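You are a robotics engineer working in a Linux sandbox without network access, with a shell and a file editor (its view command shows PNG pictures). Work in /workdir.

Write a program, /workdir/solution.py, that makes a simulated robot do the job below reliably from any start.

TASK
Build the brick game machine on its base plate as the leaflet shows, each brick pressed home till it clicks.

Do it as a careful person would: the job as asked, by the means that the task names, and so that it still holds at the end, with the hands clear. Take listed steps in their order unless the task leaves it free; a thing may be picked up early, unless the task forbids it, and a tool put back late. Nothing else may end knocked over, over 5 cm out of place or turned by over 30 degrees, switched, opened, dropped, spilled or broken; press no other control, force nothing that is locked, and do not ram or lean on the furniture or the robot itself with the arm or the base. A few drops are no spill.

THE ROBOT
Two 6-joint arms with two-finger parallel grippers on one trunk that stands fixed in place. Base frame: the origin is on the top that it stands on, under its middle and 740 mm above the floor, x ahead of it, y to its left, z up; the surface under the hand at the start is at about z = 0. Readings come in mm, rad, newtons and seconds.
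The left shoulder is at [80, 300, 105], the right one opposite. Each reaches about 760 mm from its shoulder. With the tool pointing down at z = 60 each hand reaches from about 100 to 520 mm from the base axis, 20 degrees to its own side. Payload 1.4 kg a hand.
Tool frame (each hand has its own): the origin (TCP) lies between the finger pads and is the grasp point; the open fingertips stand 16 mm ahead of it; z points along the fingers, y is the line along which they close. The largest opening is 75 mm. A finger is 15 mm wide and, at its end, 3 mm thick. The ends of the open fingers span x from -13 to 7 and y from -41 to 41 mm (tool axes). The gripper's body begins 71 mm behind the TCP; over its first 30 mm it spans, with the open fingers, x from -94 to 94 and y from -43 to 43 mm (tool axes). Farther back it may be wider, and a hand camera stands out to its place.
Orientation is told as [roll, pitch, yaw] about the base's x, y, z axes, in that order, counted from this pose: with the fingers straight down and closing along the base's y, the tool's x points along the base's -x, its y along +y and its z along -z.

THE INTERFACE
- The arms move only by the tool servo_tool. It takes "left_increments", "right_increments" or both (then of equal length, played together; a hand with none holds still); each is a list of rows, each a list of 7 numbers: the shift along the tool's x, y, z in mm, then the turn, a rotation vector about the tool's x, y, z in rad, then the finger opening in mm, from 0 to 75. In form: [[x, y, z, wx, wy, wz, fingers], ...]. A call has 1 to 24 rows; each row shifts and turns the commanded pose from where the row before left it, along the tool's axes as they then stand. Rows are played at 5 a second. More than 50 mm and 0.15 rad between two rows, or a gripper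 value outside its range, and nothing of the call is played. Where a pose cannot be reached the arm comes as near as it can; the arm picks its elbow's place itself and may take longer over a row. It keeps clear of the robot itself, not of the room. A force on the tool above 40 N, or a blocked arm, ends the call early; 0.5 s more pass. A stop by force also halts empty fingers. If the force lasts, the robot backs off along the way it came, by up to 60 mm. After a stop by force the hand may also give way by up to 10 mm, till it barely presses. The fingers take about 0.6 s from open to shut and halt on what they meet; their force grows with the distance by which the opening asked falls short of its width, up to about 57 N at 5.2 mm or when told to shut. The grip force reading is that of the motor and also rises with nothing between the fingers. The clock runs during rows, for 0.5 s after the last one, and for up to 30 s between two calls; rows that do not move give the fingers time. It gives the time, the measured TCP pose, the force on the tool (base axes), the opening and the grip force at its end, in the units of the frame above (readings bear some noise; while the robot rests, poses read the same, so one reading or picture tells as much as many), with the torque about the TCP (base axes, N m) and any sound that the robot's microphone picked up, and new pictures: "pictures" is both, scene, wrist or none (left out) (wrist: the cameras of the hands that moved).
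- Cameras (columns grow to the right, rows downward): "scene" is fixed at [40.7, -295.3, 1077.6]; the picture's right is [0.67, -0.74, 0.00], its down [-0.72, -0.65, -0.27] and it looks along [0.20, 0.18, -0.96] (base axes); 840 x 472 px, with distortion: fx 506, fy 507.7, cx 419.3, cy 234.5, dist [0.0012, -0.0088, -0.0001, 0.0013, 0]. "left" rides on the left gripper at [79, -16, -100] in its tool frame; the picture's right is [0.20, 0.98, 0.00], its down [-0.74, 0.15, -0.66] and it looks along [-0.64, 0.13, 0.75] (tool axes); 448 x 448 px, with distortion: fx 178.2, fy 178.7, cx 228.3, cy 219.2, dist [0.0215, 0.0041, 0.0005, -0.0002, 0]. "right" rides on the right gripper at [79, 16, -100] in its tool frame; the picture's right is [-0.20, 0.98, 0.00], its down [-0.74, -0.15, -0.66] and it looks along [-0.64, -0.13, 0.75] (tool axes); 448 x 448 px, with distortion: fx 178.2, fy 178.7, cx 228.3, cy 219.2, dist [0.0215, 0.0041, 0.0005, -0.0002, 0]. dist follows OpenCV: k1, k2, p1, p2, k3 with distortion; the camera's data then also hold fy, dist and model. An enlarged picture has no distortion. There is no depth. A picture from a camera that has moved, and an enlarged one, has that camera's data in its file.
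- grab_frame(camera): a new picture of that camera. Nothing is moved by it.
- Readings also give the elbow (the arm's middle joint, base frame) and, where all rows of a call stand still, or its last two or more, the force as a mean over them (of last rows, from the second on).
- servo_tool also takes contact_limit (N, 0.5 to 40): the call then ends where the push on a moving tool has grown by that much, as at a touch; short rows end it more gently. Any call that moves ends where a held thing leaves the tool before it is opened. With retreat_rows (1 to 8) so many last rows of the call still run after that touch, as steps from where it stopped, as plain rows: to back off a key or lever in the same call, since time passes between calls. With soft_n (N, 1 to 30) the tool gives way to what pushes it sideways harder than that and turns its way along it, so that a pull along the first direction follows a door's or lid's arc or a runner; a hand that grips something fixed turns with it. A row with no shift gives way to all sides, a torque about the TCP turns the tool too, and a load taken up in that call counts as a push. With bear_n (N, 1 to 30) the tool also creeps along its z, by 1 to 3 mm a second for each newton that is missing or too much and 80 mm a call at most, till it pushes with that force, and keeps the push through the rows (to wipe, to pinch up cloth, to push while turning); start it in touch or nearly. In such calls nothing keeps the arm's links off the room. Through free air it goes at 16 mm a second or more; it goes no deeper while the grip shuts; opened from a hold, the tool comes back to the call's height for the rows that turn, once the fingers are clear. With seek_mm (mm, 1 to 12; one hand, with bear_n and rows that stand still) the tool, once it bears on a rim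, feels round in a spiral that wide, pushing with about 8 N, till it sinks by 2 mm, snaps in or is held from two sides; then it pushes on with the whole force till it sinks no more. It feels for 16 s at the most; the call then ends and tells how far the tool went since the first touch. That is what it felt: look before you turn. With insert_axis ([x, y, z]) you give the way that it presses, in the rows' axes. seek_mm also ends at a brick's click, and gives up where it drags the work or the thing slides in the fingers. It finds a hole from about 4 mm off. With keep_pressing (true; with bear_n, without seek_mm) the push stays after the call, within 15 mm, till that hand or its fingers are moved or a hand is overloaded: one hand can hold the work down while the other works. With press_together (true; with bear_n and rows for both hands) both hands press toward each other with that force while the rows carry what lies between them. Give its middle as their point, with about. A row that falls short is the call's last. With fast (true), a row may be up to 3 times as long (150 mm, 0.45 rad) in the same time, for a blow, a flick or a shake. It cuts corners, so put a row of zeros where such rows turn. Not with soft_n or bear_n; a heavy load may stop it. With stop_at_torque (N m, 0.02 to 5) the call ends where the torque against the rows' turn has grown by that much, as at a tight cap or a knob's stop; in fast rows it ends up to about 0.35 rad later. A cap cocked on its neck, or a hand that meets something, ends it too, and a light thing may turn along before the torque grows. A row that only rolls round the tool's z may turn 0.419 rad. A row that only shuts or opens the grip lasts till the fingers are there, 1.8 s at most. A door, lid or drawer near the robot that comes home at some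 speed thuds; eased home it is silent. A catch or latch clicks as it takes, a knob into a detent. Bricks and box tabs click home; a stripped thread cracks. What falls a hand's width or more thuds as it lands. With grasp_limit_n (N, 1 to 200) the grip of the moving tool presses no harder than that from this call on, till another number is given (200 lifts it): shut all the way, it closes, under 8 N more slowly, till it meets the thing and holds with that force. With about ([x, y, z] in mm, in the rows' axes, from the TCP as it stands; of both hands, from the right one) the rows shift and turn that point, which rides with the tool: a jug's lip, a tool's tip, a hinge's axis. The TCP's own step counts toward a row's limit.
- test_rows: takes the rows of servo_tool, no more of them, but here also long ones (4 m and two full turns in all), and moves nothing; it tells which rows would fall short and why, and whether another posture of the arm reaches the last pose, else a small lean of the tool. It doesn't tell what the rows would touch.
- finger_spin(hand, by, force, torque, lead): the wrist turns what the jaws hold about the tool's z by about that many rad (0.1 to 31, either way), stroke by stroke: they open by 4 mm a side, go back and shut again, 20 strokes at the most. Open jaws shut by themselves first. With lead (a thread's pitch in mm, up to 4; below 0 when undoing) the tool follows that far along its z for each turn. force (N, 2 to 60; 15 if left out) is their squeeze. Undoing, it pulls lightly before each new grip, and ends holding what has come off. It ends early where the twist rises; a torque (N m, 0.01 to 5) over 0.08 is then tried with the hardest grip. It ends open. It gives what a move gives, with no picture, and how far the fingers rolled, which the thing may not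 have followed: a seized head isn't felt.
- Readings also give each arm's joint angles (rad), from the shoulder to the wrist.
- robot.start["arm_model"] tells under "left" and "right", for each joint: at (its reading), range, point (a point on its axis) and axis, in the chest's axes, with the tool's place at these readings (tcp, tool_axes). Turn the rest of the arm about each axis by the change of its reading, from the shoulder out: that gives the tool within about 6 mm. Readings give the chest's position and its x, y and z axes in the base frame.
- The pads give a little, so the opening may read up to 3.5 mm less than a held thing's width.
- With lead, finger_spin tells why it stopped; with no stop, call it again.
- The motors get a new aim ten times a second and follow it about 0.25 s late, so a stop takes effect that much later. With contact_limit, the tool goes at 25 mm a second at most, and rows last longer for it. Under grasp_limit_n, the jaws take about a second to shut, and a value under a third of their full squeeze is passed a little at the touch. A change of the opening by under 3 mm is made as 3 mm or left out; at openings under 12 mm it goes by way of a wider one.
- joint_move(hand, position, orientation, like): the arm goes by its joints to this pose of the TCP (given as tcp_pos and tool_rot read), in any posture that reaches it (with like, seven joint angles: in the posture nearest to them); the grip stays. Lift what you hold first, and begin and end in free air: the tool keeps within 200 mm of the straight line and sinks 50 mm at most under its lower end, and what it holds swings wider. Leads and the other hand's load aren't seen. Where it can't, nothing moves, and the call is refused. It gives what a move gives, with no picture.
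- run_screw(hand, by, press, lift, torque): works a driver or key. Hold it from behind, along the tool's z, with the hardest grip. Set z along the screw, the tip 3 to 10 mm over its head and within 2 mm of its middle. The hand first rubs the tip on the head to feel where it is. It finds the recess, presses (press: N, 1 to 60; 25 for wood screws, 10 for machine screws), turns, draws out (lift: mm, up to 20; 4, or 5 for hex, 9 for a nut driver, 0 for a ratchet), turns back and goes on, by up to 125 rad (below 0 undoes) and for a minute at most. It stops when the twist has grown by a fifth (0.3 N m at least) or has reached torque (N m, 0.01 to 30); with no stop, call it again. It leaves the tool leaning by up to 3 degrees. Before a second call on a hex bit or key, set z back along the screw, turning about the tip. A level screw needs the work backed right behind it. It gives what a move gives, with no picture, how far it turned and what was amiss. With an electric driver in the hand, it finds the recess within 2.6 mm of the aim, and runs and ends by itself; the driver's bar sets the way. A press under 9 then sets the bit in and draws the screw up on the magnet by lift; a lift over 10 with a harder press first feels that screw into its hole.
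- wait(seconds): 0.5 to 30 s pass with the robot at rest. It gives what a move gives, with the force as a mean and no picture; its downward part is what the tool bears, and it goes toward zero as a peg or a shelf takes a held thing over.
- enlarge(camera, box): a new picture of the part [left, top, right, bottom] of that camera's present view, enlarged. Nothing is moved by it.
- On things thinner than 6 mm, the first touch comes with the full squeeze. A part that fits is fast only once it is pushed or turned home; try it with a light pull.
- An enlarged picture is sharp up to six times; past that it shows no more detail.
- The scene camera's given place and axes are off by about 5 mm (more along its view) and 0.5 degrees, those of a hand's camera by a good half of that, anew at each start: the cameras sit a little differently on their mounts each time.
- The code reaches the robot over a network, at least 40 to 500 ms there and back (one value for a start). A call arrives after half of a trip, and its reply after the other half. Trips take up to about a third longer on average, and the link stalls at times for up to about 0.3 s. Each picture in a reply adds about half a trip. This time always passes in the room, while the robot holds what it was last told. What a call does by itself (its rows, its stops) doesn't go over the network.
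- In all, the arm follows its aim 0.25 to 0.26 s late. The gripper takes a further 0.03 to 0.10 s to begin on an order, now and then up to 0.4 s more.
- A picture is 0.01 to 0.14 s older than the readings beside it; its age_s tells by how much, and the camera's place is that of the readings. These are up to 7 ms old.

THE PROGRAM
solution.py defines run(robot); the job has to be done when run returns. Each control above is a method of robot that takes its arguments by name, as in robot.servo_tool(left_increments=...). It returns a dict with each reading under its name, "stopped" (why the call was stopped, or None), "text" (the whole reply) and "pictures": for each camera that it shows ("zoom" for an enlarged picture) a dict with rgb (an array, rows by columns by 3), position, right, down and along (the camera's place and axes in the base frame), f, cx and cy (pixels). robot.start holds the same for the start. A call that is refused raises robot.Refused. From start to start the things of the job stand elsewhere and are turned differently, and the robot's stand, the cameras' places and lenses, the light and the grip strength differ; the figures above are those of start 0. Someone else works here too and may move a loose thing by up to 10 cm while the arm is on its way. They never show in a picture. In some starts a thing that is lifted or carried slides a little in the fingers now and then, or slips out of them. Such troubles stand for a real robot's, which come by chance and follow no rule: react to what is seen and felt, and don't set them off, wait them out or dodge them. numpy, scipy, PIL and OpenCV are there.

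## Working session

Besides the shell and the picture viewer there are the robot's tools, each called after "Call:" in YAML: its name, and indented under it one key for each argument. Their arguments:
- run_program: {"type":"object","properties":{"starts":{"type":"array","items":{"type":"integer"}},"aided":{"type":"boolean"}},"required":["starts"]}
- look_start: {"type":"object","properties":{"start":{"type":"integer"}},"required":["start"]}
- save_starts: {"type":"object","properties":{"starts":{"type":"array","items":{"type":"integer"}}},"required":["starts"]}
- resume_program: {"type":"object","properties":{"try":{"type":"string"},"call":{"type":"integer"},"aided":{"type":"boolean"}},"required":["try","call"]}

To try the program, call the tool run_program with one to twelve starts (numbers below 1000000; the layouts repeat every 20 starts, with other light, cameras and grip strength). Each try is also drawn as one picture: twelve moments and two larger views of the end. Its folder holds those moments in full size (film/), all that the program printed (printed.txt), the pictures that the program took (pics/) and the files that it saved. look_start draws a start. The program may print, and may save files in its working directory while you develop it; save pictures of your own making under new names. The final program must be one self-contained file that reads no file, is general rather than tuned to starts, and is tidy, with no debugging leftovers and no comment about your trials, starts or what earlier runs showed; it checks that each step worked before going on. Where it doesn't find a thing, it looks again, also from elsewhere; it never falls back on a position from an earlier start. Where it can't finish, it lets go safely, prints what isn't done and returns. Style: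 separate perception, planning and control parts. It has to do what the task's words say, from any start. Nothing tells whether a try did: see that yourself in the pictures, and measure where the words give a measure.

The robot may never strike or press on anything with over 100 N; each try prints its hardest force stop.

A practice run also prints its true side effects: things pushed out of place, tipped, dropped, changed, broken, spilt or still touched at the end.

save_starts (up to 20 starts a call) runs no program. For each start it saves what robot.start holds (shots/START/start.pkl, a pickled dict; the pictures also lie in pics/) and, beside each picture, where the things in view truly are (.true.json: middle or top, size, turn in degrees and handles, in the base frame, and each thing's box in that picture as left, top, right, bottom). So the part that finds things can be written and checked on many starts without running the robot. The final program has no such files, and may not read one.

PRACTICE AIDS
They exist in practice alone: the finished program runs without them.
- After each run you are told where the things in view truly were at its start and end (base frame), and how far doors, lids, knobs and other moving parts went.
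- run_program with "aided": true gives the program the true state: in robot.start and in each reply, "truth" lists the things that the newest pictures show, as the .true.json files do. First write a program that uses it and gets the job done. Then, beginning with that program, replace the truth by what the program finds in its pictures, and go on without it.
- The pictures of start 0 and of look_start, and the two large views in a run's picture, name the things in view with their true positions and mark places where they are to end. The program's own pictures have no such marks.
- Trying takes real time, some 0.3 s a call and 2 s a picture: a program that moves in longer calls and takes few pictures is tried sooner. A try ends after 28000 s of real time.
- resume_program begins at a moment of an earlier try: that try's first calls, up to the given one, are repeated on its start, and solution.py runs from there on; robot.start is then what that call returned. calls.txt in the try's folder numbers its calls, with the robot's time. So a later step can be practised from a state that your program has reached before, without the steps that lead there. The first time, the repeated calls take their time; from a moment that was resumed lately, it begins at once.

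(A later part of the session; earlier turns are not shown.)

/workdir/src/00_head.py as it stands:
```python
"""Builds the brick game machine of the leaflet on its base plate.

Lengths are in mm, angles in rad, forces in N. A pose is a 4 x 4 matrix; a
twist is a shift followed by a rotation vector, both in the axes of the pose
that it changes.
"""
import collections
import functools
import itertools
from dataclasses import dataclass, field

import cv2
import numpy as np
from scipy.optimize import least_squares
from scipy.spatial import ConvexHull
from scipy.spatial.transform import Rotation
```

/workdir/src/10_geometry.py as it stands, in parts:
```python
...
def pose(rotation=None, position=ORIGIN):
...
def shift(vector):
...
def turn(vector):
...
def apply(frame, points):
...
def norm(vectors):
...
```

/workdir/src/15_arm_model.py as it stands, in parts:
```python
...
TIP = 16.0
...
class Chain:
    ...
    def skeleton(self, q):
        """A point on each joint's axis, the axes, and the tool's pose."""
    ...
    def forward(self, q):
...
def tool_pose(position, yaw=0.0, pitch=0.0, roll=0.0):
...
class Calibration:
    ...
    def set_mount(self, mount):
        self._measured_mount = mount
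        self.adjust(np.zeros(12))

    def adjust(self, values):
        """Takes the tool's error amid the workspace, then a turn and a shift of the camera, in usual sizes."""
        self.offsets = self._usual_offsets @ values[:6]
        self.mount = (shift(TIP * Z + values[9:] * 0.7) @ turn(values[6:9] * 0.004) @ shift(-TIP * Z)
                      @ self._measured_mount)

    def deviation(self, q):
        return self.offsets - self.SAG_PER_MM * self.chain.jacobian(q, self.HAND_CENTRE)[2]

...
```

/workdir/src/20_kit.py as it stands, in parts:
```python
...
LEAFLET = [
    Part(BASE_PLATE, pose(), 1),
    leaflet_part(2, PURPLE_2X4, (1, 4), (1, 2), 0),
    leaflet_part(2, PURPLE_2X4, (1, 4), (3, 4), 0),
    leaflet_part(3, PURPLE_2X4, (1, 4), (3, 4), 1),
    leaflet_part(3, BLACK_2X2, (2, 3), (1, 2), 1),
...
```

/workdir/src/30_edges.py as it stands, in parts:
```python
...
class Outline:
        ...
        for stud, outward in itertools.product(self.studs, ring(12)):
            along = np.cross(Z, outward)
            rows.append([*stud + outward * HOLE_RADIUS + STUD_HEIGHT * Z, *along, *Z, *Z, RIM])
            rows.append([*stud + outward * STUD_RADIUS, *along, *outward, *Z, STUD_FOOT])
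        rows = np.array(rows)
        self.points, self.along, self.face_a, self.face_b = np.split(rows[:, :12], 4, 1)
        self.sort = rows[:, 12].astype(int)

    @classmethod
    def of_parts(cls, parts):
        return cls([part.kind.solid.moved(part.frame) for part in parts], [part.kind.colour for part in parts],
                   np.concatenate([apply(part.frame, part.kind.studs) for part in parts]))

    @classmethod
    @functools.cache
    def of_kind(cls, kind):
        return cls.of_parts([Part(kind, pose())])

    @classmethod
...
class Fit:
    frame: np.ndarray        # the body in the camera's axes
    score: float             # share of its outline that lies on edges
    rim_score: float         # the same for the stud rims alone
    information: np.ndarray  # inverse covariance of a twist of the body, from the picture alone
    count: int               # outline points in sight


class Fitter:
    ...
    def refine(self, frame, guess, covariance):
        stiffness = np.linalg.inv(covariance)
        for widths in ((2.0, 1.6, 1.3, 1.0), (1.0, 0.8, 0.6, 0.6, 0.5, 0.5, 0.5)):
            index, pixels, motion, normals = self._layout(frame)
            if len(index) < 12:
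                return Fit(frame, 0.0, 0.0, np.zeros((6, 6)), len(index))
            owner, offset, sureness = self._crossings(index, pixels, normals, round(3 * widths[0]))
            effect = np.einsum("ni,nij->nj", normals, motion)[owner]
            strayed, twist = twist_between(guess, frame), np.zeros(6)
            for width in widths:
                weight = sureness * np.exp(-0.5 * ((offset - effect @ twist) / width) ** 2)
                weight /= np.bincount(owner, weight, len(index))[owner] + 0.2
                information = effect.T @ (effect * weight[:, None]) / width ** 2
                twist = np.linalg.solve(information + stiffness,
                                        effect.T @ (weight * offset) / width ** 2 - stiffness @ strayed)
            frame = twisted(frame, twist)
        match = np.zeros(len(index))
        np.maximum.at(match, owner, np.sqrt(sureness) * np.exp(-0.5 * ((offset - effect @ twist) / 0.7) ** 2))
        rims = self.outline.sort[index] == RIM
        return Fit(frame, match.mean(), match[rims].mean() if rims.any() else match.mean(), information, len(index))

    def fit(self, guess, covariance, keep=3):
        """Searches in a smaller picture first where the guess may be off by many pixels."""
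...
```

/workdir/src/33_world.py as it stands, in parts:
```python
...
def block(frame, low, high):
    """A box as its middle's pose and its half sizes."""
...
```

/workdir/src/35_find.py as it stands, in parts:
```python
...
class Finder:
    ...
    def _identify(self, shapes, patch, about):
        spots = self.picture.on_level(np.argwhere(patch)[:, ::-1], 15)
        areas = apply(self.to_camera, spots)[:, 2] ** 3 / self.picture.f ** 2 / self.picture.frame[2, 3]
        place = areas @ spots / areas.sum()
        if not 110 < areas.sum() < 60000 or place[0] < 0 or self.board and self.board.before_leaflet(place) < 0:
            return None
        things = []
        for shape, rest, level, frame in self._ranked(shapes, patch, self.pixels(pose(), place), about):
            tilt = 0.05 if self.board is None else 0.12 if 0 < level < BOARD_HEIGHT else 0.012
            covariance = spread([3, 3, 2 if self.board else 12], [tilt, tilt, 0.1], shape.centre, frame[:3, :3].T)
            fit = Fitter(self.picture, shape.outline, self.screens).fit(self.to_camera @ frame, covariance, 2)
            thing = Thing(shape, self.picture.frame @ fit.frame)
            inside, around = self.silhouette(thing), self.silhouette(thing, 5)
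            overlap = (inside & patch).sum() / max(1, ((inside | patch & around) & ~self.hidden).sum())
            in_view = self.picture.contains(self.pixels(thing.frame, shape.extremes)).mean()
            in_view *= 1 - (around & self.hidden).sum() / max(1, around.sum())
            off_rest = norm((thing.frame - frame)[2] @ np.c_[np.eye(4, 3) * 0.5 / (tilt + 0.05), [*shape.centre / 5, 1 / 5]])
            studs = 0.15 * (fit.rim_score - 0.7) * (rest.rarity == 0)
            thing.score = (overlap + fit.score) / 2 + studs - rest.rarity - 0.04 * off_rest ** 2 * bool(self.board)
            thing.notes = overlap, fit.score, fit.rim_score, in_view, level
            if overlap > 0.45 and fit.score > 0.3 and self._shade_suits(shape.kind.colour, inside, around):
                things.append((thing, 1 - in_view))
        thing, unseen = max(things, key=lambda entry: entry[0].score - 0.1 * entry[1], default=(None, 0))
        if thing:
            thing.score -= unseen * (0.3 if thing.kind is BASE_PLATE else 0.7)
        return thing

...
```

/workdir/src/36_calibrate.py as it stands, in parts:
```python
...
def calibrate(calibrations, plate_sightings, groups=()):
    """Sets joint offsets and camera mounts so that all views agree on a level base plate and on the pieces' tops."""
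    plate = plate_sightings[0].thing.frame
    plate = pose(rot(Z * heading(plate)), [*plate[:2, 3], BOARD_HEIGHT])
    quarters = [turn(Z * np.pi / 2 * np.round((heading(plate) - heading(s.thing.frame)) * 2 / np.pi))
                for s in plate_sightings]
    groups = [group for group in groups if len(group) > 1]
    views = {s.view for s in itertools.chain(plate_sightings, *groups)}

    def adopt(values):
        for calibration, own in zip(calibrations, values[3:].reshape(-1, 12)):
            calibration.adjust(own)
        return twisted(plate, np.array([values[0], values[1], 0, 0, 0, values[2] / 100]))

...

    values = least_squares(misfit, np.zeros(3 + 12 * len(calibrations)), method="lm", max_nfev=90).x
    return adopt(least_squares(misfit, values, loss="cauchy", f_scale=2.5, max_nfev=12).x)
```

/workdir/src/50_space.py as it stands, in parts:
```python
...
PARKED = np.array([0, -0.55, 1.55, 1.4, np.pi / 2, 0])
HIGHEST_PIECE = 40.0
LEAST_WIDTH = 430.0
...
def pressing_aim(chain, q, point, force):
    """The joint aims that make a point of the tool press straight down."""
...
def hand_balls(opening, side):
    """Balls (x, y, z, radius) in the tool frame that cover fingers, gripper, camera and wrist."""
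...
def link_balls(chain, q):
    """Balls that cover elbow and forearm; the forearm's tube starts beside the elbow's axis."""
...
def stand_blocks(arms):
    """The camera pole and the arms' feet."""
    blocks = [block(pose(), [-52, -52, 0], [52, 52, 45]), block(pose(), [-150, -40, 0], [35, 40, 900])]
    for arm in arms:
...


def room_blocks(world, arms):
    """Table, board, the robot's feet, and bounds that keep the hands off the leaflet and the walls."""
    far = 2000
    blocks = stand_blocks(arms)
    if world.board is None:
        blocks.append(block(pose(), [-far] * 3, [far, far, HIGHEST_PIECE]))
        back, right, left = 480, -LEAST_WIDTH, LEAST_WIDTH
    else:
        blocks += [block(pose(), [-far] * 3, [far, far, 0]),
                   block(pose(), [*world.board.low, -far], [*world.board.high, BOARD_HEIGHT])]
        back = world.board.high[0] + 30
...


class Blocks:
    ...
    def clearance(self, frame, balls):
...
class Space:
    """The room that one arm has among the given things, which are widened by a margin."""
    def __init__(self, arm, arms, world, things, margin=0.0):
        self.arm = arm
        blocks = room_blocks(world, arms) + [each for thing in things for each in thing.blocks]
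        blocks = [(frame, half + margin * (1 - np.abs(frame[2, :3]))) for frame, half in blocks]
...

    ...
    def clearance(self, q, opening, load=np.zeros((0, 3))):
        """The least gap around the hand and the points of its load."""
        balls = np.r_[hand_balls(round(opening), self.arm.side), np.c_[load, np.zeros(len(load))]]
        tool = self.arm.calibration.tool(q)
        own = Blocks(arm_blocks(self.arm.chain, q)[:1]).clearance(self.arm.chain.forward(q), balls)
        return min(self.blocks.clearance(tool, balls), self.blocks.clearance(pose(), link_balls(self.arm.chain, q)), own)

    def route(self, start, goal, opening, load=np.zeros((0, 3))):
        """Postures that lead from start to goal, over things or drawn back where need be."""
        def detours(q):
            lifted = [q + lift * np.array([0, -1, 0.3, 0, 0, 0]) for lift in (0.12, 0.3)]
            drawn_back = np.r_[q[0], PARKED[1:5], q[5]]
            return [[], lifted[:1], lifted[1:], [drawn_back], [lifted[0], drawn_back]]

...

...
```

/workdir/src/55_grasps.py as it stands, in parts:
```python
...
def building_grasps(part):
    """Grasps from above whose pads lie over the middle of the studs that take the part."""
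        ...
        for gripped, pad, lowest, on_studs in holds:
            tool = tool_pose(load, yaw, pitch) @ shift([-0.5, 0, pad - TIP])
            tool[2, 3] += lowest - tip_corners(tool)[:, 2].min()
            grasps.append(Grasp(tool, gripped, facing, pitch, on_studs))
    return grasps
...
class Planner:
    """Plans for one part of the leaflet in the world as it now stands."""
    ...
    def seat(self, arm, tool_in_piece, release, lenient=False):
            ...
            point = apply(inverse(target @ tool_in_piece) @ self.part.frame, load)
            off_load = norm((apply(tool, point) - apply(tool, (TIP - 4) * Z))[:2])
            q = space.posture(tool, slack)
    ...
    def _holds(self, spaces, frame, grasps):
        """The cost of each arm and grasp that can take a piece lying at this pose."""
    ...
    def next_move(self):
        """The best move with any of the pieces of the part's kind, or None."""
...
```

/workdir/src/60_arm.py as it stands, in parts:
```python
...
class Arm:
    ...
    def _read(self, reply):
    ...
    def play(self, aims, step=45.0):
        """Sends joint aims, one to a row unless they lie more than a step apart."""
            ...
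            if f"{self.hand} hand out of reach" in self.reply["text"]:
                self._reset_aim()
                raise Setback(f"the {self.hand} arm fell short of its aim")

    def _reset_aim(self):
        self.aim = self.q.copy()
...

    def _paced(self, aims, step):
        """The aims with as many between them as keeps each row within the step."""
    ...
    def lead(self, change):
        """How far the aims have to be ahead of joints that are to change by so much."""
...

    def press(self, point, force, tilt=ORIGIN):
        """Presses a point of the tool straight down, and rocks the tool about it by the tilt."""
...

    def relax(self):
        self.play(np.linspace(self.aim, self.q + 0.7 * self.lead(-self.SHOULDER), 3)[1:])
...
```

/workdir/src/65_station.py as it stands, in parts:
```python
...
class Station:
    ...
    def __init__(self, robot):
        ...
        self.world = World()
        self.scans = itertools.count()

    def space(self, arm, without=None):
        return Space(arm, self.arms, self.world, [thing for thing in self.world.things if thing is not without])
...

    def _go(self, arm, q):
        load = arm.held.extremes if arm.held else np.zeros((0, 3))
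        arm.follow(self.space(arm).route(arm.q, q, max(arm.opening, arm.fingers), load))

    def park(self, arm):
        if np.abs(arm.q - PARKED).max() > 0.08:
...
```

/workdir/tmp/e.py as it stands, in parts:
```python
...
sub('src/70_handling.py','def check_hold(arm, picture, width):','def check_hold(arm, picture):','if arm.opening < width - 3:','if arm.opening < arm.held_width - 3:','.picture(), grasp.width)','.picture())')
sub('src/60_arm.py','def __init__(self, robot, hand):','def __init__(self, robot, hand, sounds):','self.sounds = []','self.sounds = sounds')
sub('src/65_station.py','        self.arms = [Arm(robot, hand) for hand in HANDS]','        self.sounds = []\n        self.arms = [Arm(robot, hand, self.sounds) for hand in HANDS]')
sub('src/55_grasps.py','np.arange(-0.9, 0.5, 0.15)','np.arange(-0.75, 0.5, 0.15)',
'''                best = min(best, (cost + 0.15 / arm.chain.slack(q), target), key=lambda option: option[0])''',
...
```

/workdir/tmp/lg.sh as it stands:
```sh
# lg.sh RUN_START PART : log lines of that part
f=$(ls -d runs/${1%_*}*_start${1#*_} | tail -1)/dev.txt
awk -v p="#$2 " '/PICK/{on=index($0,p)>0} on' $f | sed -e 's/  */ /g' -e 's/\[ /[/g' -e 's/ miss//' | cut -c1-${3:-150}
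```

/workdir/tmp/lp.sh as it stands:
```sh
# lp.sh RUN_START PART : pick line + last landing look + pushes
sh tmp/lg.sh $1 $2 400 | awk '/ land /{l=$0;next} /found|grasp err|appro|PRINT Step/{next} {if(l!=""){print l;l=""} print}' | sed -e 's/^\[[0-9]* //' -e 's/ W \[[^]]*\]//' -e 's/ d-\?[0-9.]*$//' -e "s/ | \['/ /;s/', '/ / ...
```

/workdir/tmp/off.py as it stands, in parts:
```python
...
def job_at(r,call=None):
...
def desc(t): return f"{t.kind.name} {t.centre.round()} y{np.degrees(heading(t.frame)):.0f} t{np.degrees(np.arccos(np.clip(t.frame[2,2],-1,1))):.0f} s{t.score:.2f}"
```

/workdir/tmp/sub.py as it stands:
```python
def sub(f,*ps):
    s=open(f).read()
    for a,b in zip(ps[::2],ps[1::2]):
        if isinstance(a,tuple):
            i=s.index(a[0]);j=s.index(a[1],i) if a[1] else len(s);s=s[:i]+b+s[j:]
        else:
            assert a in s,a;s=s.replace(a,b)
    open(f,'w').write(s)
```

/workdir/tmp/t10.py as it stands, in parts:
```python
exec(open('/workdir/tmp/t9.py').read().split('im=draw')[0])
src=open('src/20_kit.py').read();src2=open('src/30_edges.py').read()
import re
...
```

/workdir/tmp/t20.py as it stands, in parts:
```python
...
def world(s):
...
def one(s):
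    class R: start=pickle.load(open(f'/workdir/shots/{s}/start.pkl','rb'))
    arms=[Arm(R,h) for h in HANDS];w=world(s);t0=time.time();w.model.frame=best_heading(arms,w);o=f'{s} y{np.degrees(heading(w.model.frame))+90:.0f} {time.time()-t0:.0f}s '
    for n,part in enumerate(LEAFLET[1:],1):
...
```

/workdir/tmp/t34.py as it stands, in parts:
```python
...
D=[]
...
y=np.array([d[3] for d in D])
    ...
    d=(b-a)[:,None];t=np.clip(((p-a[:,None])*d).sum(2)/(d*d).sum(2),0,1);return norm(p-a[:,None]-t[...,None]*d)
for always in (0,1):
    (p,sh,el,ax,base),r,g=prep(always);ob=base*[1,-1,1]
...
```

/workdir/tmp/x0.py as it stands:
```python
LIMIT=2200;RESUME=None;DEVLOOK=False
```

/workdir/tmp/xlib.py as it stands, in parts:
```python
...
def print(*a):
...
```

```bash
cd /workdir && for s in 201 207 208 209 217; do for p in 12 13; do echo "== $s #$p"; sh tmp/lp.sh 027_$s $p 100 | awk '/PICK/{b=""} {b=b $0 "\n"} END{printf "%s",b}' | awk '/SEATED/{exit} !/held|PICK/' | head -14; done; done
```

```text
== 201 #12
c1032 v293] land 0 [0.21 0.28 3.17 0.91 -0.19 0.45] 0.70 0.65 F [-5.8 0.5 2.1] [-0.7 -0.3]
c1033 v293] HEARD click clicks press
c1034 v294] push 5 [0.16 0.21 0.3 -0.47 -0.55 0.51] 0.68 0.64 F [-5.2 -1.1 5.1] [-0.8 -0.2]
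c1036 v295] run 0 [0.19 0.22 0.28 -0.54 -0.7 0.51] 0.69 0.64 F [3.4 1.1 0.5] [-0.7 -0.1]
== 201 #13
c1071 v305] land 0 [-0.58 -0.61 2.92 0.55 0.95 -3.54] 0.63 0.65 F [-4.8 -0.4 -0.5] [-0.7 0.1]
c1073 v306] push 5 [-0.57 -0.67 2.91 0.35 1.07 -3.54] 0.63 0.64 F [-4.7 -0.2 4.6] [-0.7 0.1]
c1074 v306] HEARD pop clicks press
c1075 v307] push 9.4 [-0.57 -0.68 2.88 0.61 1.15 -3.63] 0.62 0.64 F [-5.4 -1.5 9.6] [-0.7 -0.1]
c1077 v308] run 0 [-0.62 -0.66 2.91 0.57 1.17 -3.62] 0.63 0.63 F [0.3 1.1 -1.4] [-0.7 0.1]
== 207 #12
c685 v219] land 0 [-0.01 0.47 3.08 -0.28 -0.28 0.18] 0.66 0.68 F [-5.6 4.3 -1.6] [-0.1 -0.9]
c687 v220] push 5 [-0.04 0.43 3.05 -0.26 -0.22 0.16] 0.66 0.68 F [-4.4 3.1 3.7] [-0.2 -0.9]
c688 v220] HEARD click, pop clicks press
c689 v221] push 11.8 [-0.05 0.41 0.13 -0.28 -0.55 0.3 ] 0.67 0.67 F [-6.8 6.6 7.8] [-0.4 -1. ]
c691 v222] run 0 [0.07 0.23 0.1 -0.27 -0.38 0.14] 0.65 0.67 F [0.7 -1.1 0.8] [-0. -0.7]
== 207 #13
c772 v234] land 0 [-0.2 0.03 3.36 0.58 0.4 -0.66] 0.62 0.65 F [-3.1 3.1 0.7] [0.1 -0.7]
c774 v235] push 5 [-0.22 0.03 2.68 0.54 0.49 -0.65] 0.57 0.64 F [-2.4 1.9 4.4] [0. -0.8]
c776 v236] push 9.4 [-0.17 0.05 2.63 0.72 0.48 -0.64] 0.62 0.66 F [-2.2 2. 8.3] [-0.1 -0.8]
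c778 v237] push 14.4 [-0.18 0. 2.6 0.63 0.46 -0.65] 0.58 0.65 F [-4.1 1.3 13.5] [-0.1 -0.9]
c780 v238] push 19.4 [-0.14 0.03 2.58 0.63 0.53 -0.66] 0.60 0.66 F [-3. 1.4 20. ] [-0.2 -1. ]
c782 v239] push 24.4 [-0.17 -0.01 2.62 0.58 0.75 -0.64] 0.56 0.65 F [-3.7 2. 22.7] [-0.6 -1.2]
c784 v240] push 24.4 [-0.19 0.04 2.53 0.46 0.27 -0.65] 0.61 0.65 F [2.9 -2.4 23.3] [-0.5 -1.1]
c786 v241] push 24.4 [-0.11 0.01 2.49 -0.01 -0.6 -0.64] 0.61 0.66 F [3.4 -3.6 24.1] [-0.4 -1.2]
c788 v242] push 24.4 [-0.14 0.04 2.5 0.44 0.63 -0.57] 0.61 0.64 F [-5.4 0.8 21.2] [-0.3 -1.1]
c790 v243] run 0 [-0.11 -0.01 2.43 0.38 0.67 -0.55] 0.59 0.64 F [2.2 -2.5 2.9] [0.2 -0.7]
c791 v243] HEARD thud let_go grip
== 208 #12
c647 v212] land 0 [-0.14 -0.59 3.73 0.08 -0.14 0.67] 0.69 0.61 F [0.1 -3.4 3. ] [0. -0.2]
c649 v213] push 5 [-0.01 -0.51 1.85 -0.37 -0.45 0.72] 0.70 0.61 F [-1.7 -2.6 4. ] [0.1 -0. ]
c650 v213] HEARD pop, pop clicks press
c651 v214] push 11.8 [-0.14 -0.42 0.5 0.29 -0.45 1.05] 0.71 0.61 F [-3.2 -3.4 10.9] [0.2 -0.1]
c653 v215] run 0 [-0.15 -0.32 0.41 0.42 -0.32 1.31] 0.71 0.63 F [2.5 0.2 2.6] [-0. 0.]
== 208 #13
c787 v233] land 0 [-0.03 0.11 2.72 0.62 0.36 3.69] 0.60 0.57 F [-2.4 -3.8 2. ] [0.1 -0.5]
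c788 v233] HEARD click clicks press
c789 v234] push 5 [0.07 0.18 0.4 1.08 -0.11 3.7 ] 0.52 0.55 F [-1.1 -2.4 4.8] [0.1 -0.4]
c791 v235] run 0 [0.16 0.3 0.42 1.44 -0.29 3.69] 0.54 0.56 F [1.7 -0.7 1.3] [-0.1 -0.5]
== 209 #12
c756 v233] land 0 [0.22 0.57 4.17 0.02 -0.02 -0.87] 0.71 0.61 F [-2. 3.1 3. ] [0.8 0. ]
c758 v234] push 5 [0.24 0.56 4.15 -0.1 -0.03 -0.84] 0.73 0.61 F [-1.3 3.7 7.1] [0.7 -0. ]
c759 v234] HEARD click clicks press
c760 v235] push 11.8 [0.18 -0.6 -0.35 4.4 0.18 0.42] 0.72 0.56 F [-1.4 2.5 12.3] [0.7 -0.1]
c762 v236] run 0 [0.15 -0.64 -0.32 4.69 0.44 0.51] 0.71 0.55 F [3.2 -3.2 1.8] [0.8 0.2]
== 209 #13
c791 v244] land 0 [-0.2 0.68 3.31 0.3 0.13 -2.22] 0.57 0.52 F [-1.8 1.2 2. ] [1. 0.6]
c793 v245] push 5 [-0.21 0.64 3.29 0.25 0.24 -2.22] 0.55 0.52 F [1.9 -0.8 8.1] [0.9 0.5]
c795 v246] push 9.4 [-0.22 0.66 3.27 0.23 0.11 -2.24] 0.53 0.51 F [1.4 0.1 11.5] [1. 0.4]
c830 v259] land 0 [-0.3 0.23 3.59 -0.18 0.79 -0.42] 0.58 0.52 F [-1.3 2.4 0.9] [0.7 0.6]
c832 v260] push 5 [-0.35 -0.08 1.15 -0.06 0.83 -0.55] 0.57 0.52 F [1.1 -1.2 6.2] [0.8 0.6]
c834 v261] push 9.4 [-0.19 -0.15 -0.13 0.09 0.48 -0.53] 0.54 0.51 F [-1.6 1.6 8.4] [0.7 0.4]
c836 v262] push 9.4 [-0.08 -0.19 -0.15 -0.07 -0.77 -0.42] 0.56 0.50 F [4.7 -3. 10.5] [0.7 0.6]
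c838 v263] push 9.4 [-0.04 -0.17 -0.1 -0.07 -0.79 -0.65] 0.57 0.51 F [-5.5 4.7 5.5] [0.9 0.4]
c840 v264] push 9.4 [0.01 -0.1 -0.04 -0.1 -0.43 -0.87] 0.56 0.50 F [-6.3 4.3 4.1] [0.8 0.4]
c842 v265] run 0 [-0.04 -0.17 -0.03 -0.25 -0.48 -0.88] 0.56 0.51 F [2.9 -2.2 1.8] [0.7 0.7]
== 217 #12
c881 v274] land 0 [-0.08 -0.22 2.65 -0.64 -0.04 0.01] 0.76 0.65 F [-3.2 -0.2 2.7] [-0.1 -0.1]
c883 v275] push 5 [-0.08 -0.19 1.8 -0.67 -0.13 -0.06] 0.74 0.65 F [-2.5 0.5 4.9] [-0.1 -0.1]
c885 v276] push 11.8 [-0.08 -0.17 0.81 -0.59 -0.23 -0.07] 0.74 0.65 F [-3.1 0.6 12.5] [0. 0.]
c886 v276] HEARD click clicks press
c887 v277] push 16.8 [-0.13 -0.16 0.36 2.14 -0.29 0.09] 0.75 0.64 F [-3.1 0.3 17. ] [0.1 0. ]
c889 v278] run 0 [-0.16 -0.11 0.26 2.24 -0.05 0.13] 0.79 0.64 F [1.9 0. 3. ] [-0.2 0.1]
== 217 #13
c1023 v309] land 0 [-0.32 0.17 2.19 -0.53 0.58 1.01] 0.58 0.62 F [-3. -1.3 0.1] [-0.2 0. ]
c1025 v310] push 5 [-0.29 0.14 2.17 -0.59 0.5 1.02] 0.62 0.61 F [-3.7 -2.3 5.5] [-0.1 -0.1]
c1027 v311] push 9.4 [-0.29 0.14 2.14 -0.59 0.63 1.03] 0.63 0.60 F [-4.6 -3.6 10.2] [-0.1 -0.1]
c1029 v312] push 14.4 [-0.21 0.15 2.1 -0.57 0.51 1.04] 0.61 0.57 F [-3.9 -2.2 14.8] [-0.1 -0.1]
c1030 v312] HEARD pop, pop clicks press
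c1032 v314] obser 19.4 [-26.51 -12.04 -26.53 -5.6 4.31 4.29] 0.57 0.57 F [1.4 -0.5 1.2] [-0.4 -0.5]
c1032 v314] push 0 [-26.51 -12.04 -26.53 -5.6 4.31 4.29] 0.57 0.57 F [1.4 -0.5 1.2] [-0.4 -0.5]
c1035 v316] obser 0 [-26.69 -12.07 -26.6 -5.81 4.71 4.33] 0.63 0.56 F [5.1 1.3 0.2] [-0.2 -0.6]
c1035 v316] run 0 [-26.69 -12.07 -26.6 -5.81 4.71 4.33] 0.63 0.56 F [5.1 1.3 0.2] [-0.2 -0.6]
```

```bash
cd /workdir && sed -i 's/for always in (0,1)/for always in (0,)/' tmp/t34.py && cat >> tmp/t34.py <<'EOF'
N='plate c60 c130 j2 upper polebase pole'.split();G='tip fin body wr cam link'.split();E=M-res.x[:7,None,None]-res.x[7:]
for i in [i for i in np.argsort(-d) if y[i]][:14]+[i for i in np.argsort(d) if not y[i]][:10]:
    a,q,op,bad,f=D[i];o,k=np.unravel_index(E[:,i].argmin(),(7,6));T=a.chain.forward(q);m=[1,a.side,1]
    print(bad,round(d[i]),N[o],G[k],a.hand[0],op,q,'tcp',(T[:3,3]*m).round(),'back',(apply(T,[-90,0,-60])*m).round(),'cam',(apply(T,[85,0,-107])*m).round(),'pole',round(M[6,i].min()),round(M[5,i].min()))
print(np.sort(M[6].min(1)[~y])[:20].round())
EOF
python3 tmp/t34.py
```

```text
0 307 plate,c60,c130,j2,upper,polebase,pole [18. -0. 21. -4.  7.  7. -0.] tip,fin,body,wr,cam,link [-1.  1. -5. -4. -1.  0.] bad [ 9.  9. 10. 10. 13. 14. 16. 16. 22. 25. 26. 29.] ok [-18. -15. -10. -10. -10. -10. -10.  -9.  -7.  -6.  -6.  -5.] 399 1981
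True 29 plate tip l 30 [ 2.1  -0.15  2.33  1.32  1.78 -0.86] tcp [ 64. 174.  70.] back [-41. 153.  90.] cam [104. 161. 200.] pole 60 77
True 26 pole body l 30 [ 1.97 -0.23  2.27  1.08  2.39  1.29] tcp [69. 82. 85.] back [ 74.  55. 189.] cam [-46. 156.  98.] pole 21 55
True 25 plate tip r 75 [ 1.46 -0.24  2.31  1.24  1.74  1.12] tcp [ 65. 156.  60.] back [140. 114. 125.] cam [-30. 168. 157.] pole 64 70
True 22 polebase fin r 30 [ 1.8  -0.18  2.39  0.95  2.13 -1.36] tcp [138.  83.  75.] back [30. 89. 78.] cam [154.  95. 210.] pole 32 31
True 16 plate tip r 75 [1.54 0.36 1.8  0.31 1.7  0.33] tcp [  83. -167.   53.] back [ 106. -193.  156.] cam [ 38. -42.  83.] pole 17 27
True 16 plate fin l 75 [ 1.36 -0.18  2.52  0.94  2.05 -1.57] tcp [208. 165.  37.] back [103. 140.  49.] cam [237. 153. 170.] pole 80 90
True 14 c130 fin l 30 [-1.3  -0.55  2.46  1.28  1.32 -1.49] tcp [ 90. 413.  61.] back [163. 404. 140.] cam [-15. 439. 144.] pole 144 334
True 13 c130 fin l 75 [ 1.16 -0.46  2.61  1.    1.82 -1.3 ] tcp [186. 216.  34.] back [105. 154.  71.] cam [226. 257. 158.] pole 138 130
True 10 pole fin r 75 [ 1.52  0.46  1.66  0.97  1.47 -1.61] tcp [108. -91.  23.] back [ 24. -88.  91.] cam [203. -84. 121.] pole 11 28
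True 10 pole link l 30 [ 1.76 -0.1   2.26  1.22  2.03 -1.53] tcp [136. 100.  85.] back [ 29. 114.  98.] cam [159.  68. 215.] pole 10 48
True 9 c130 fin r 30 [ 1.5   0.73  1.05  1.19  1.33 -1.34] tcp [  96. -179.   66.] back [  26. -191.  148.] cam [ 199. -138.  146.] pole 32 130
True 9 c130 cam r 30 [-1.64 -0.65  2.7   0.83  0.94 -1.01] tcp [117. 448.  28.] back [142. 471. 131.] cam [  0. 384.  59.] pole 136 307
True 9 plate cam r 30 [ 1.4  -0.72  2.78  0.2   1.34 -0.23] tcp [73. 52. 55.] back [ 68.  44. 163.] cam [ 94. 187.  55.] pole 29 23
True 9 plate tip r 30 [-1.23  0.35  2.13  1.42  1.62 -0.37] tcp [ 75. 415.  50.] back [142. 498.  35.] cam [ 57. 440. 183.] pole 385 355
False -18 c130 fin l 75 [ 1.47  0.72  1.1   1.1   1.61 -1.49] tcp [ 159. -188.   69.] back [  66. -192.  125.] cam [ 235. -149.  175.] pole 39 111
False -15 plate fin l 75 [ 0.88 -0.47  2.63  1.01  1.43  0.3 ] tcp [ 88. 208.  19.] back [171. 163.  73.] cam [ 31. 263. 131.] pole 146 121
False -10 c130 cam r 30 [1.34 0.83 1.13 0.89 1.48 1.6 ] tcp [ 126. -232.   21.] back [ 215. -194.   70.] cam [  46. -219.  131.] pole 71 162
False -10 plate tip r 75 [-1.67  0.1   2.3   1.11  1.5   0.79] tcp [ 88. 447.  17.] back [ 13. 519.  46.] cam [142. 436. 142.] pole 330 369
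False -10 plate tip l 75 [-0.5  -0.16  2.53  1.    1.86 -0.48] tcp [117. 407.  18.] back [222. 400.  45.] cam [ 72. 390. 146.] pole 256 310
False -10 c130 fin l 75 [-0.43 -0.31  2.64  0.97  1.22  1.82] tcp [224. 268.  17.] back [165. 353.  47.] cam [278. 248. 141.] pole 231 256
False -10 plate tip r 30 [1.33 0.58 1.55 0.77 1.39 1.81] tcp [ 102. -174.   26.] back [ 188. -121.   63.] cam [  39. -179.  148.] pole 79 105
False -9 c130 cam l 30 [ 0.62 -0.9   2.55  1.13  1.82  0.56] tcp [162. 249.  72.] back [218. 248. 165.] cam [ 40. 251. 133.] pole 204 195
False -7 c130 fin l 75 [1.51 0.84 0.77 1.38 1.78 0.31] tcp [ 107. -156.   89.] back [ 125. -231.  165.] cam [ 54. -64. 175.] pole 25 118
False -6 plate fin l 30 [-0.94  0.19  2.32  1.17  1.47 -0.12] tcp [130. 376.  18.] back [198. 460.  25.] cam [102. 374. 152.] pole 347 334
[-2. -0.  1.  1.  1.  2.  2.  2.  3.  3.  3.  3.  3.  3.  4.  4.  4.  4.  4.  4.]
```

```bash
cd /workdir && cp -r src tmp/src_027 && cp tmp/x0.py tmp/x.py && python3 - <<'EOF'
exec(open('tmp/sub.py').read())
sub('src/15_arm_model.py',
'self.adjust(np.zeros(12))','self.adjust(np.zeros(9))',
'then a turn and a shift of the camera, in usual sizes','then a turn of the camera about the fingertips, in usual sizes',
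('        self.mount = (shift(TIP','    def deviation'),'''        self.mount = shift(TIP * Z) @ turn(values[6:] * 0.004) @ shift(-TIP * Z) @ self._measured_mount

''')
sub('src/36_calibrate.py','reshape(-1, 12)','reshape(-1, 9)','3 + 12 * len','3 + 9 * len')
sub('src/30_edges.py',
'''    frame: np.ndarray        # the body in the camera's axes
    score: float             # share of its outline that lies on edges
    rim_score: float         # the same for the stud rims alone
    information: np.ndarray  # inverse covariance of a twist of the body, from the picture alone
    count: int               # outline points in sight
''','''    frame: np.ndarray        # the body in the camera's axes
    score: float             # share of its outline that lies on edges
    rim_score: float = None  # the same for the stud rims alone, where some are in sight
''',
'return Fit(frame, 0.0, 0.0, np.zeros((6, 6)), len(index))','return Fit(frame, 0.0)',
'return Fit(frame, match.mean(), match[rims].mean() if rims.any() else match.mean(), information, len(index))','return Fit(frame, match.mean(), match[rims].mean() if rims.sum() > 5 else None)',
('    @classmethod\n    @functools.cache\n    def of_kind','    @classmethod\n    def of_fingertips'),'')
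sub('src/35_find.py',
'''            studs = 0.15 * (fit.rim_score - 0.7) * (rest.rarity == 0)
''','''            if rest.rarity == 0:
                studs = 0.15 * ((fit.score if fit.rim_score is None else fit.rim_score) - 0.7)
            else:
                studs = 0 if fit.rim_score is None else 0.3 * (min(fit.rim_score, 0.6) - 0.3)
''')
sub('src/50_space.py',
'HIGHEST_PIECE =','DRAWN_BACK = np.array([-0.25, 1.6, 1.4, np.pi / 2])\nHIGHEST_PIECE =',
'np.r_[q[0], PARKED[1:5], q[5]]','np.r_[q[0], DRAWN_BACK, q[5]]',
'''    """The camera pole and the arms' feet."""
''','''    """The camera pole and the arms' feet, amply."""
''',
'''def room_blocks(world, arms):
    """Table, board, the robot's feet, and bounds that keep the hands off the leaflet and the walls."""
    far = 2000
    blocks = stand_blocks(arms)
    if world.board is None:
        blocks.append(block(pose(), [-far] * 3, [far, far, HIGHEST_PIECE]))
''','''def stand_gaps(chain, points):
    """How far the points lie outside of the margin that the robot keeps from its feet, shoulders and pole."""
    def beyond(*excesses):
        return np.sqrt(sum(np.maximum(excess, 0) ** 2 for excess in excesses))

    x, y, z = points.T
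    ahead, aside = np.abs(x - chain.base[0]), np.abs(np.abs(y) - abs(chain.base[1]))
    return np.min([beyond(ahead - 38, aside - 102, z - 10) - 16, beyond(np.hypot(ahead, aside) - 38, z - 130) - 20,
                   beyond(np.hypot(x, y) - 40, z - 30) - 17, beyond(x, np.abs(y)) - 24,
                   beyond(x, np.abs(y) - 200, z - 90) - 20], 0)


def upper_arm_gaps(shoulder, elbow, points):
    along = np.clip((points - shoulder) @ (elbow - shoulder) / norm(elbow - shoulder) ** 2, 0, 1)
    return norm(points - shoulder - np.outer(along, elbow - shoulder)) - 34


def room_blocks(world):
    """Table, board, and bounds that keep the hands off the leaflet and the walls."""
    far = 2000
    if world.board is None:
        blocks = [block(pose(), [-far] * 3, [far, far, HIGHEST_PIECE])]
''',
'''        blocks += [block(pose(), [-far] * 3, [far, far, 0]),
                   block(''','''        blocks = [block(pose(), [-far] * 3, [far, far, 0]),
                  block(''',
'room_blocks(world, arms) +','room_blocks(world) +',
('        tool = self.arm.calibration.tool(q)\n        own =','    def route'),'''        links = link_balls(self.arm.chain, q)
        return min(self.blocks.clearance(self.arm.calibration.tool(q), balls), self.blocks.clearance(pose(), links),
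                   (stand_gaps(self.arm.chain, links[2:, :3]) - links[2:, 3]).min(), self.own_clearance(q, opening))

    def own_clearance(self, q, opening):
        """The least gap between the hand and the robot itself."""
        (_, shoulder, elbow, *_), _, tool = self.arm.chain.skeleton(q)
        balls = hand_balls(round(opening), self.arm.side)
        points = apply(tool, balls[:, :3])
        return (np.minimum(stand_gaps(self.arm.chain, points), upper_arm_gaps(shoulder, elbow, points)) - balls[:, 3]).min()

''')
sub('src/55_grasps.py',
'''            tool = tool_pose(load, yaw, pitch) @ shift([-0.5, 0, pad - TIP])
''','''            tool = tool_pose(load, yaw, pitch)
            tool = tool @ shift([-0.5, -load @ tool[:3, 1], pad - TIP])
''',
'off_load = norm((apply(tool, point) - apply(tool, (TIP - 4) * Z))[:2])','off_load = abs((apply(tool, point) - apply(tool, (TIP - 4) * Z)) @ np.cross(Z, tool[:3, 1]))')
EOF
sed -i 's/Arm(R,h)/Arm(R,h,[])/' tmp/t20.py tmp/ds.py; time python3 tmp/t20.py
```

```text
Still running in the background as job /tmp/bash_jobs.1000/b87d42f873e9 (pid 6851).
```

```bash
cd /workdir && python3 - <<'EOF'
exec(open('tmp/sub.py').read())
sub('src/60_arm.py',
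'self._reset_aim()','self.reset_aim()',
('    def _reset_aim','    def _paced'),'''    def reset_aim(self):
        """Rows count from the commanded pose, which any stop changes; this makes it the present pose."""
        self.aim = self.q.copy()
        with contextlib.suppress(self.robot.Refused):
            self._read(self.robot.joint_move(hand=self.hand, position=self.reply[f"{self.hand}_tcp_pos"],
                                             orientation=self.reply[f"{self.hand}_tool_rot"],
                                             like=self.reply[f"{self.hand}_joint angles"]))

''',
('    def press(self','    def relax'),'''    def press(self, point, force):
        """Presses a point of the tool straight down."""
        aim = pressing_aim(self.chain, self.q, point, force - 1.5 * (1 - self.SHOULDER))
        self.play(np.linspace(self.aim, aim + self.lead(self.SHOULDER), 4)[1:])

''')
sub('src/00_head.py','import functools','import contextlib\nimport functools')
sub('src/65_station.py',
'        self.scans = itertools.count()\n','        self.scans = itertools.count()\n        self.last_driven = None\n',
'''    def _go(self, arm, q):
''','''    def _go(self, arm, q):
        if arm is not self.last_driven:
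            arm.reset_aim()
            self.last_driven = arm
''')
EOF
sh tmp/lg.sh 027_201 11 170 | grep -E "PICK|found"; sh tmp/lg.sh 027_205 4 170 | head -12; grep -n "white" runs/027_start205/dev.txt | head -5 | cut -c1-200; python3 tmp/truth.py | grep -E '^(5|0) '
```

```text
[986 c808 v239] PICK #11 black 2x4 plate [359. -423. 14.] y56 t1 s0.85 right cost 12.4 facing 0 pitch 0.00 studs False [290. 0. 9.]
[994 c810 v240] found ['black 2x4 plate [358. -421. 15.] y56 t1 s0.88']
[1022 c834 v244] found ['black 2x4 plate [290. -5. 17.] y149 t1 s0.84']
[1022 c834 v244] PICK #11 black 2x4 plate [290. -5. 17.] y149 t1 s0.84 right cost 11.7 facing 2 pitch 0.00 studs False [290. 0. 9.]
[1029 c836 v245] found ['black 2x4 plate [289. -3. 17.] y150 t1 s0.84']
[1059 c861 v249] found ['black 2x4 plate [292. -4. 17.] y119 t2 s0.87']
[1059 c861 v249] PICK #11 black 2x4 plate [292. -4. 17.] y119 t2 s0.87 left cost 11.8 facing 1 pitch 0.00 studs False [290. 0. 9.]
[1072 c864 v250] found ['black 2x4 plate [290. -4. 16.] y119 t1 s0.80']
[1105 c892 v254] found ['black 2x4 plate [287. -2. 17.] y120 t0 s0.89']
[1105 c892 v254] PICK #11 black 2x4 plate [287. -2. 17.] y120 t0 s0.89 left cost 11.8 facing 3 pitch 0.00 studs False [290. 0. 9.]
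[1110 c894 v255] found ['black 2x4 plate [288. -1. 16.] y120 t1 s0.88']
[1139 c918 v259] found ['black 2x4 plate [293. 3. 17.] y150 t1 s0.82']
[1139 c918 v259] PICK #11 black 2x4 plate [293. 3. 17.] y150 t1 s0.82 left cost 11.8 facing 2 pitch 0.00 studs False [290. 0. 9.]
[1147 c920 v260] found ['black 2x4 plate [292. 2. 15.] y150 t1 s0.87']
[1181 c951 v266] found ['black 2x4 plate [292. 5. 17.] y31 t1 s0.71']
[1181 c951 v266] PICK #11 black 2x4 plate [292. 5. 17.] y31 t1 s0.71 right cost 3.1 facing 1 pitch -0.15 studs False None
[1191 c954 v267] found ['black 2x4 plate [290. 6. 17.] y31 t1 s0.88']
[321 c203 v74] PICK #4 black 2x2 brick [505. 386. 14.] y1 t20 s0.76 left cost 12.0 facing 0 pitch -1.05 studs False [250. -60. 9.]
[335 c205 v75] found []
[335 c205 v75] look_around
[340 c207 v76] found ['black 2x2 brick [504. 385. 13.] y0 t20 s0.82']
[340 c207 v76] PRINT Setback: the black 2x2 brick does not lie as it was seen before
[340 c207 v76] PICK #4 black 2x2 brick [504. 385. 13.] y0 t20 s0.82 left cost 14.2 facing 0 pitch -1.05 studs False [250. -60. 9.]
[356 c209 v77] found []
[356 c209 v77] look_around
[361 c211 v78] found ['black 2x2 brick [504. 385. 13.] y0 t19 s0.83']
[361 c211 v78] PRINT Setback: the black 2x2 brick does not lie as it was seen before
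[361 c211 v78] PICK #4 black 2x2 brick [504. 385. 13.] y0 t19 s0.83 left cost 16.1 facing 0 pitch -1.05 studs False [250. -60. 9.]
[376 c213 v79] found ['black 2x4 plate [510. 384. 8.] y-0 t17 s0.43']
19:[165 c88 v40]    white 1x2 plate [179. 297.  13.] y58 t24 s0.76
84:[402 c219 v82]   found ['black 2x2 brick [503. 384.  13.] y0 t20 s0.82', 'white 1x2 plate [501. 385.  19.] y88 t1 s0.53']
122:[588 c285 v102]   found ['purple 1x2 brick [110. -49.  13.] y-1 t1 s0.60', 'purple 1x4 brick [ 254. -182.   21.] y112 t0 s0.62', 'black 2x4 plate [348. -65.  13.] y93 t1 s0.78', 'black 2x2 brick [
123:[597 c288 v103]   found ['purple 1x4 brick [ 256. -182.   21.] y113 t4 s0.40', 'purple 1x2 brick [ 102. -126.   11.] y5 t1 s0.80', 'purple 1x4 brick [197. 134.  20.] y76 t1 s0.74', 'purple 1x2 bri
395:[1457 c1073 v376]   found ['white 1x2 plate [183. 304.   4.] y87 t180 s0.45']
0 BASE(312,-235) P24(379,136) P24(501,166) K22(336,-119) P24(506,18) P12(89,-455) P24(486,-87) P24(216,164,t25) P14(229,-538) SLO(368,-458) KPL(387,-106) RED(211,17,t90) WHI(156,-57) T24(371,-546) P14(261,-129) Y24(474,-476)
5 BASE(318,129) P24(338,477) P24(346,247) K22(490,382,t19) P24(335,378) P12(90,-126) P12(98,-48) P24(454,214) P24(239,484) P14(241,-182) SLO(343,-267) KPL(336,-65) RED(140,156) T24(312,-177) P14(187,130) Y24(401,-161)
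```

```bash
cat /tmp/bash_jobs.1000/b87d42f873e9/std*; cd /workdir; python3 tmp/show.py 205:376r 205:75r
```

```text
real	9m53.670s
user	12m12.152s
sys	0m0.844s
0 y10 9s r2 r4 r2 r1 r5 r8 L>r3 r2 r3 r3 r5 R>R>r2 r2 R>r3 r3 100s
1 y28 9s r2 r3 r2 r2 r5 r7 r8 L>r3 r2 r3 R>r3 r5 r3 R>r3 r3 31s
2 y2 6s r2 l4 r2 r2 r5 r5 l3 l5 r5 r3 r3 r5 r2 r2 r13 11s
3 y2 13s l2 l3 l2 L>l2 l5 r5 l8 L>l3 r3 r3 r5 L>r5 l2 r2 r5 48s
4 y11 7s r2 r4 L>r2 r3 r7 R>r5 L>r2 L>r3 r2 r3 r5 r5 r2 r2 R>r3 51s
5 y15 18s l1 l2 l2 L>l2 l5 l5 l2 L>l2 r4 l3 l4 l1 r8 l8 R>l3 70s
6 y2 14s r2 r3 l3 r1 r5 l3 L>r3 R>r3 l8 r3 L>r5 R>r2 r2 r2 r11 86s
7 y18 10s l2 l4 l3 l2 l5 r6 L>l2 L>l3 r4 l3 l4 l5 l2 l2 L>l4 67s
8 y-34 13s r2 r3 l4 r2 r5 r5 l3 l10 r4 r8 r3 r5 r2 r2 r2 24s
9 y39 7s l2 l3 l2 l2 l5 r5 r3 L>r3 R>r3 r3 R>r3 r5 r2 r3 r4 28s
10 y-16 9s r2 r4 l9 l3 L>r5 l8 !!P248 r2 r3 r3 r5 r2 r2 r2 r3 53s
11 y-4 14s l2 l3 l2 l2 r6 R>r5 l2 l8 r3 l3 R>r3 R>r5 r2 r3 R>r3 39s
12 y1 6s r2 l3 r2 r2 r5 r5 r3 L>r3 r3 l4 R>r3 r5 r2 r2 R>r3 62s
13 y-32 6s l2 l3 l4 l2 R>l5 R>r5 l6 L>l3 R>l3 l3 R>l3 l6 l2 l3 R>l4 43s
14 y-18 12s r2 r2 r2 r2 r5 R>L>r5 r3 r8 R>r3 r3 r4 !!WHI12 r2 r3 R>r3 111s
15 y4 14s l2 l3 l2 l2 l5 R>l5 l3 L>l3 R>l3 l3 r4 l5 l2 r3 R>l3 61s
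16 y-21 14s l2 l3 l7 r2 r7 R>r5 L>l2 L>r3 r3 r4 r4 L>r5 L>r2 r2 !!P1416 152s
17 y-20 9s r2 r4 L>r2 r1 r5 r5 L>r2 L>r3 r3 r3 R>r3 r5 L>r2 r2 r3 95s
18 y15 10s l1 l3 l2 l2 r5 r12 l2 L>l2 r2 l3 r11 r2 r2 R>r3 29s
19 y-22 10s l2 l4 l2 l2 l5 r6 l2 l9 r4 l3 r4 l5 l3 r2 r8 13s
```

View /workdir/tmp/a.png

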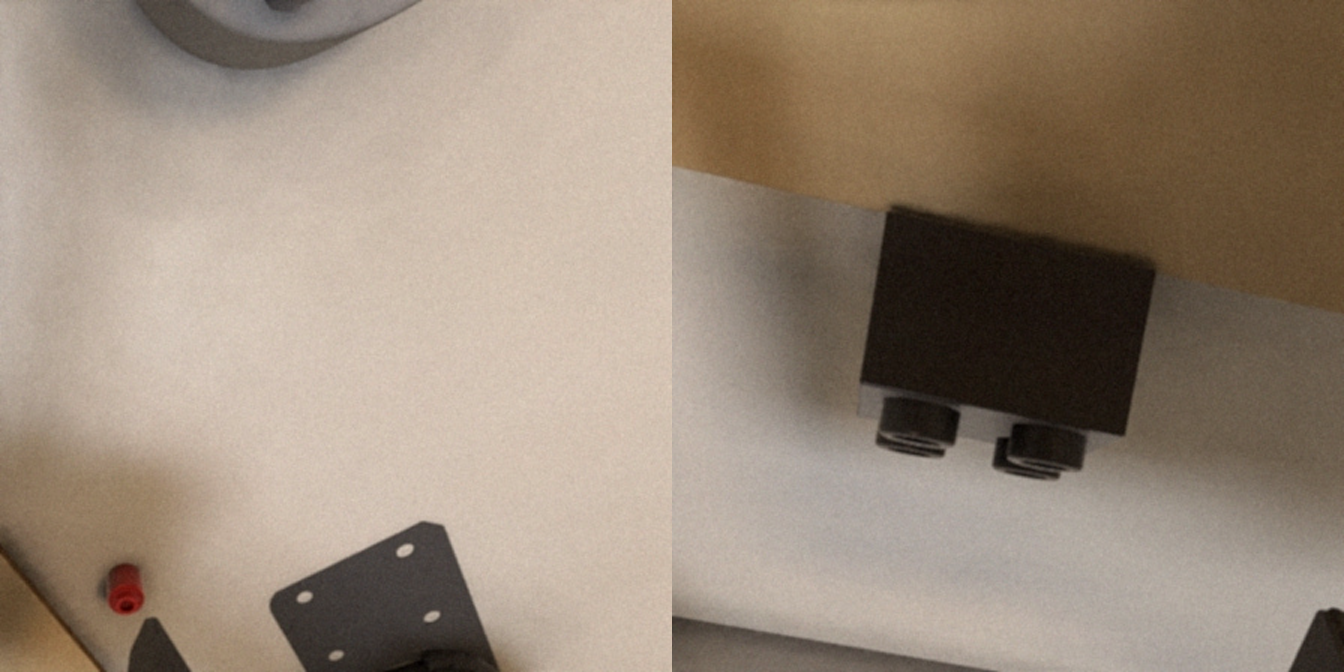

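```bash
cd /workdir && cat > tmp/t35.py <<'EOF'
exec(open('/workdir/tmp/off.py').read())
j=job_at('201',834);part=LEAFLET[j.built];P=Planner(j.arms,j.world,part,collections.Counter())
piece=[p for p in j.world.pieces if p.kind is part.kind][0];print(desc(piece),desc(j.world.model))
spaces=[Space(a,j.arms,j.world,[t for t in j.world.things if t is not piece],2.) for a in j.arms]
for f in (piece.frame,shift([290,0,9])@turn(Z*np.radians(150)),shift([290,0,9])@turn(Z*np.radians(-30))):
    print([(a.hand[0],g.facing,round(g.pitch,2),round(c,1),round(P.building_cost(a,g),1)) for (a,g),c in P._holds(spaces,f,building_grasps(part)).items() if P.building_cost(a,g)<99])
m=P.next_move();print(m.cost,m.spot)
EOF
python3 tmp/t35.py | sed 's/np.float64//g'
```

```text
black 2x4 plate [290.  -5.  17.] y149 t1 s0.80 grey base plate [ 403. -175.   54.] y-62 t0 s0.00
[]
[]
[('r', 1, (-0.75), (2.3), (15.6)), ('r', 1, (-0.6), (1.9), (9.2)), ('r', 1, (-0.45), (1.6), (3.7)), ('r', 1, (-0.3), (1.4), (2.2)), ('r', 1, (-0.15), (1.3), (2.0)), ('r', 1, (0.0), (1.3), (3.0))]
11.72195382326175 [[  0.5    0.87   0.   290.  ]
 [ -0.87   0.5    0.     0.  ]
 [  0.     0.     1.     9.  ]
 [  0.     0.     0.     1.  ]]
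```

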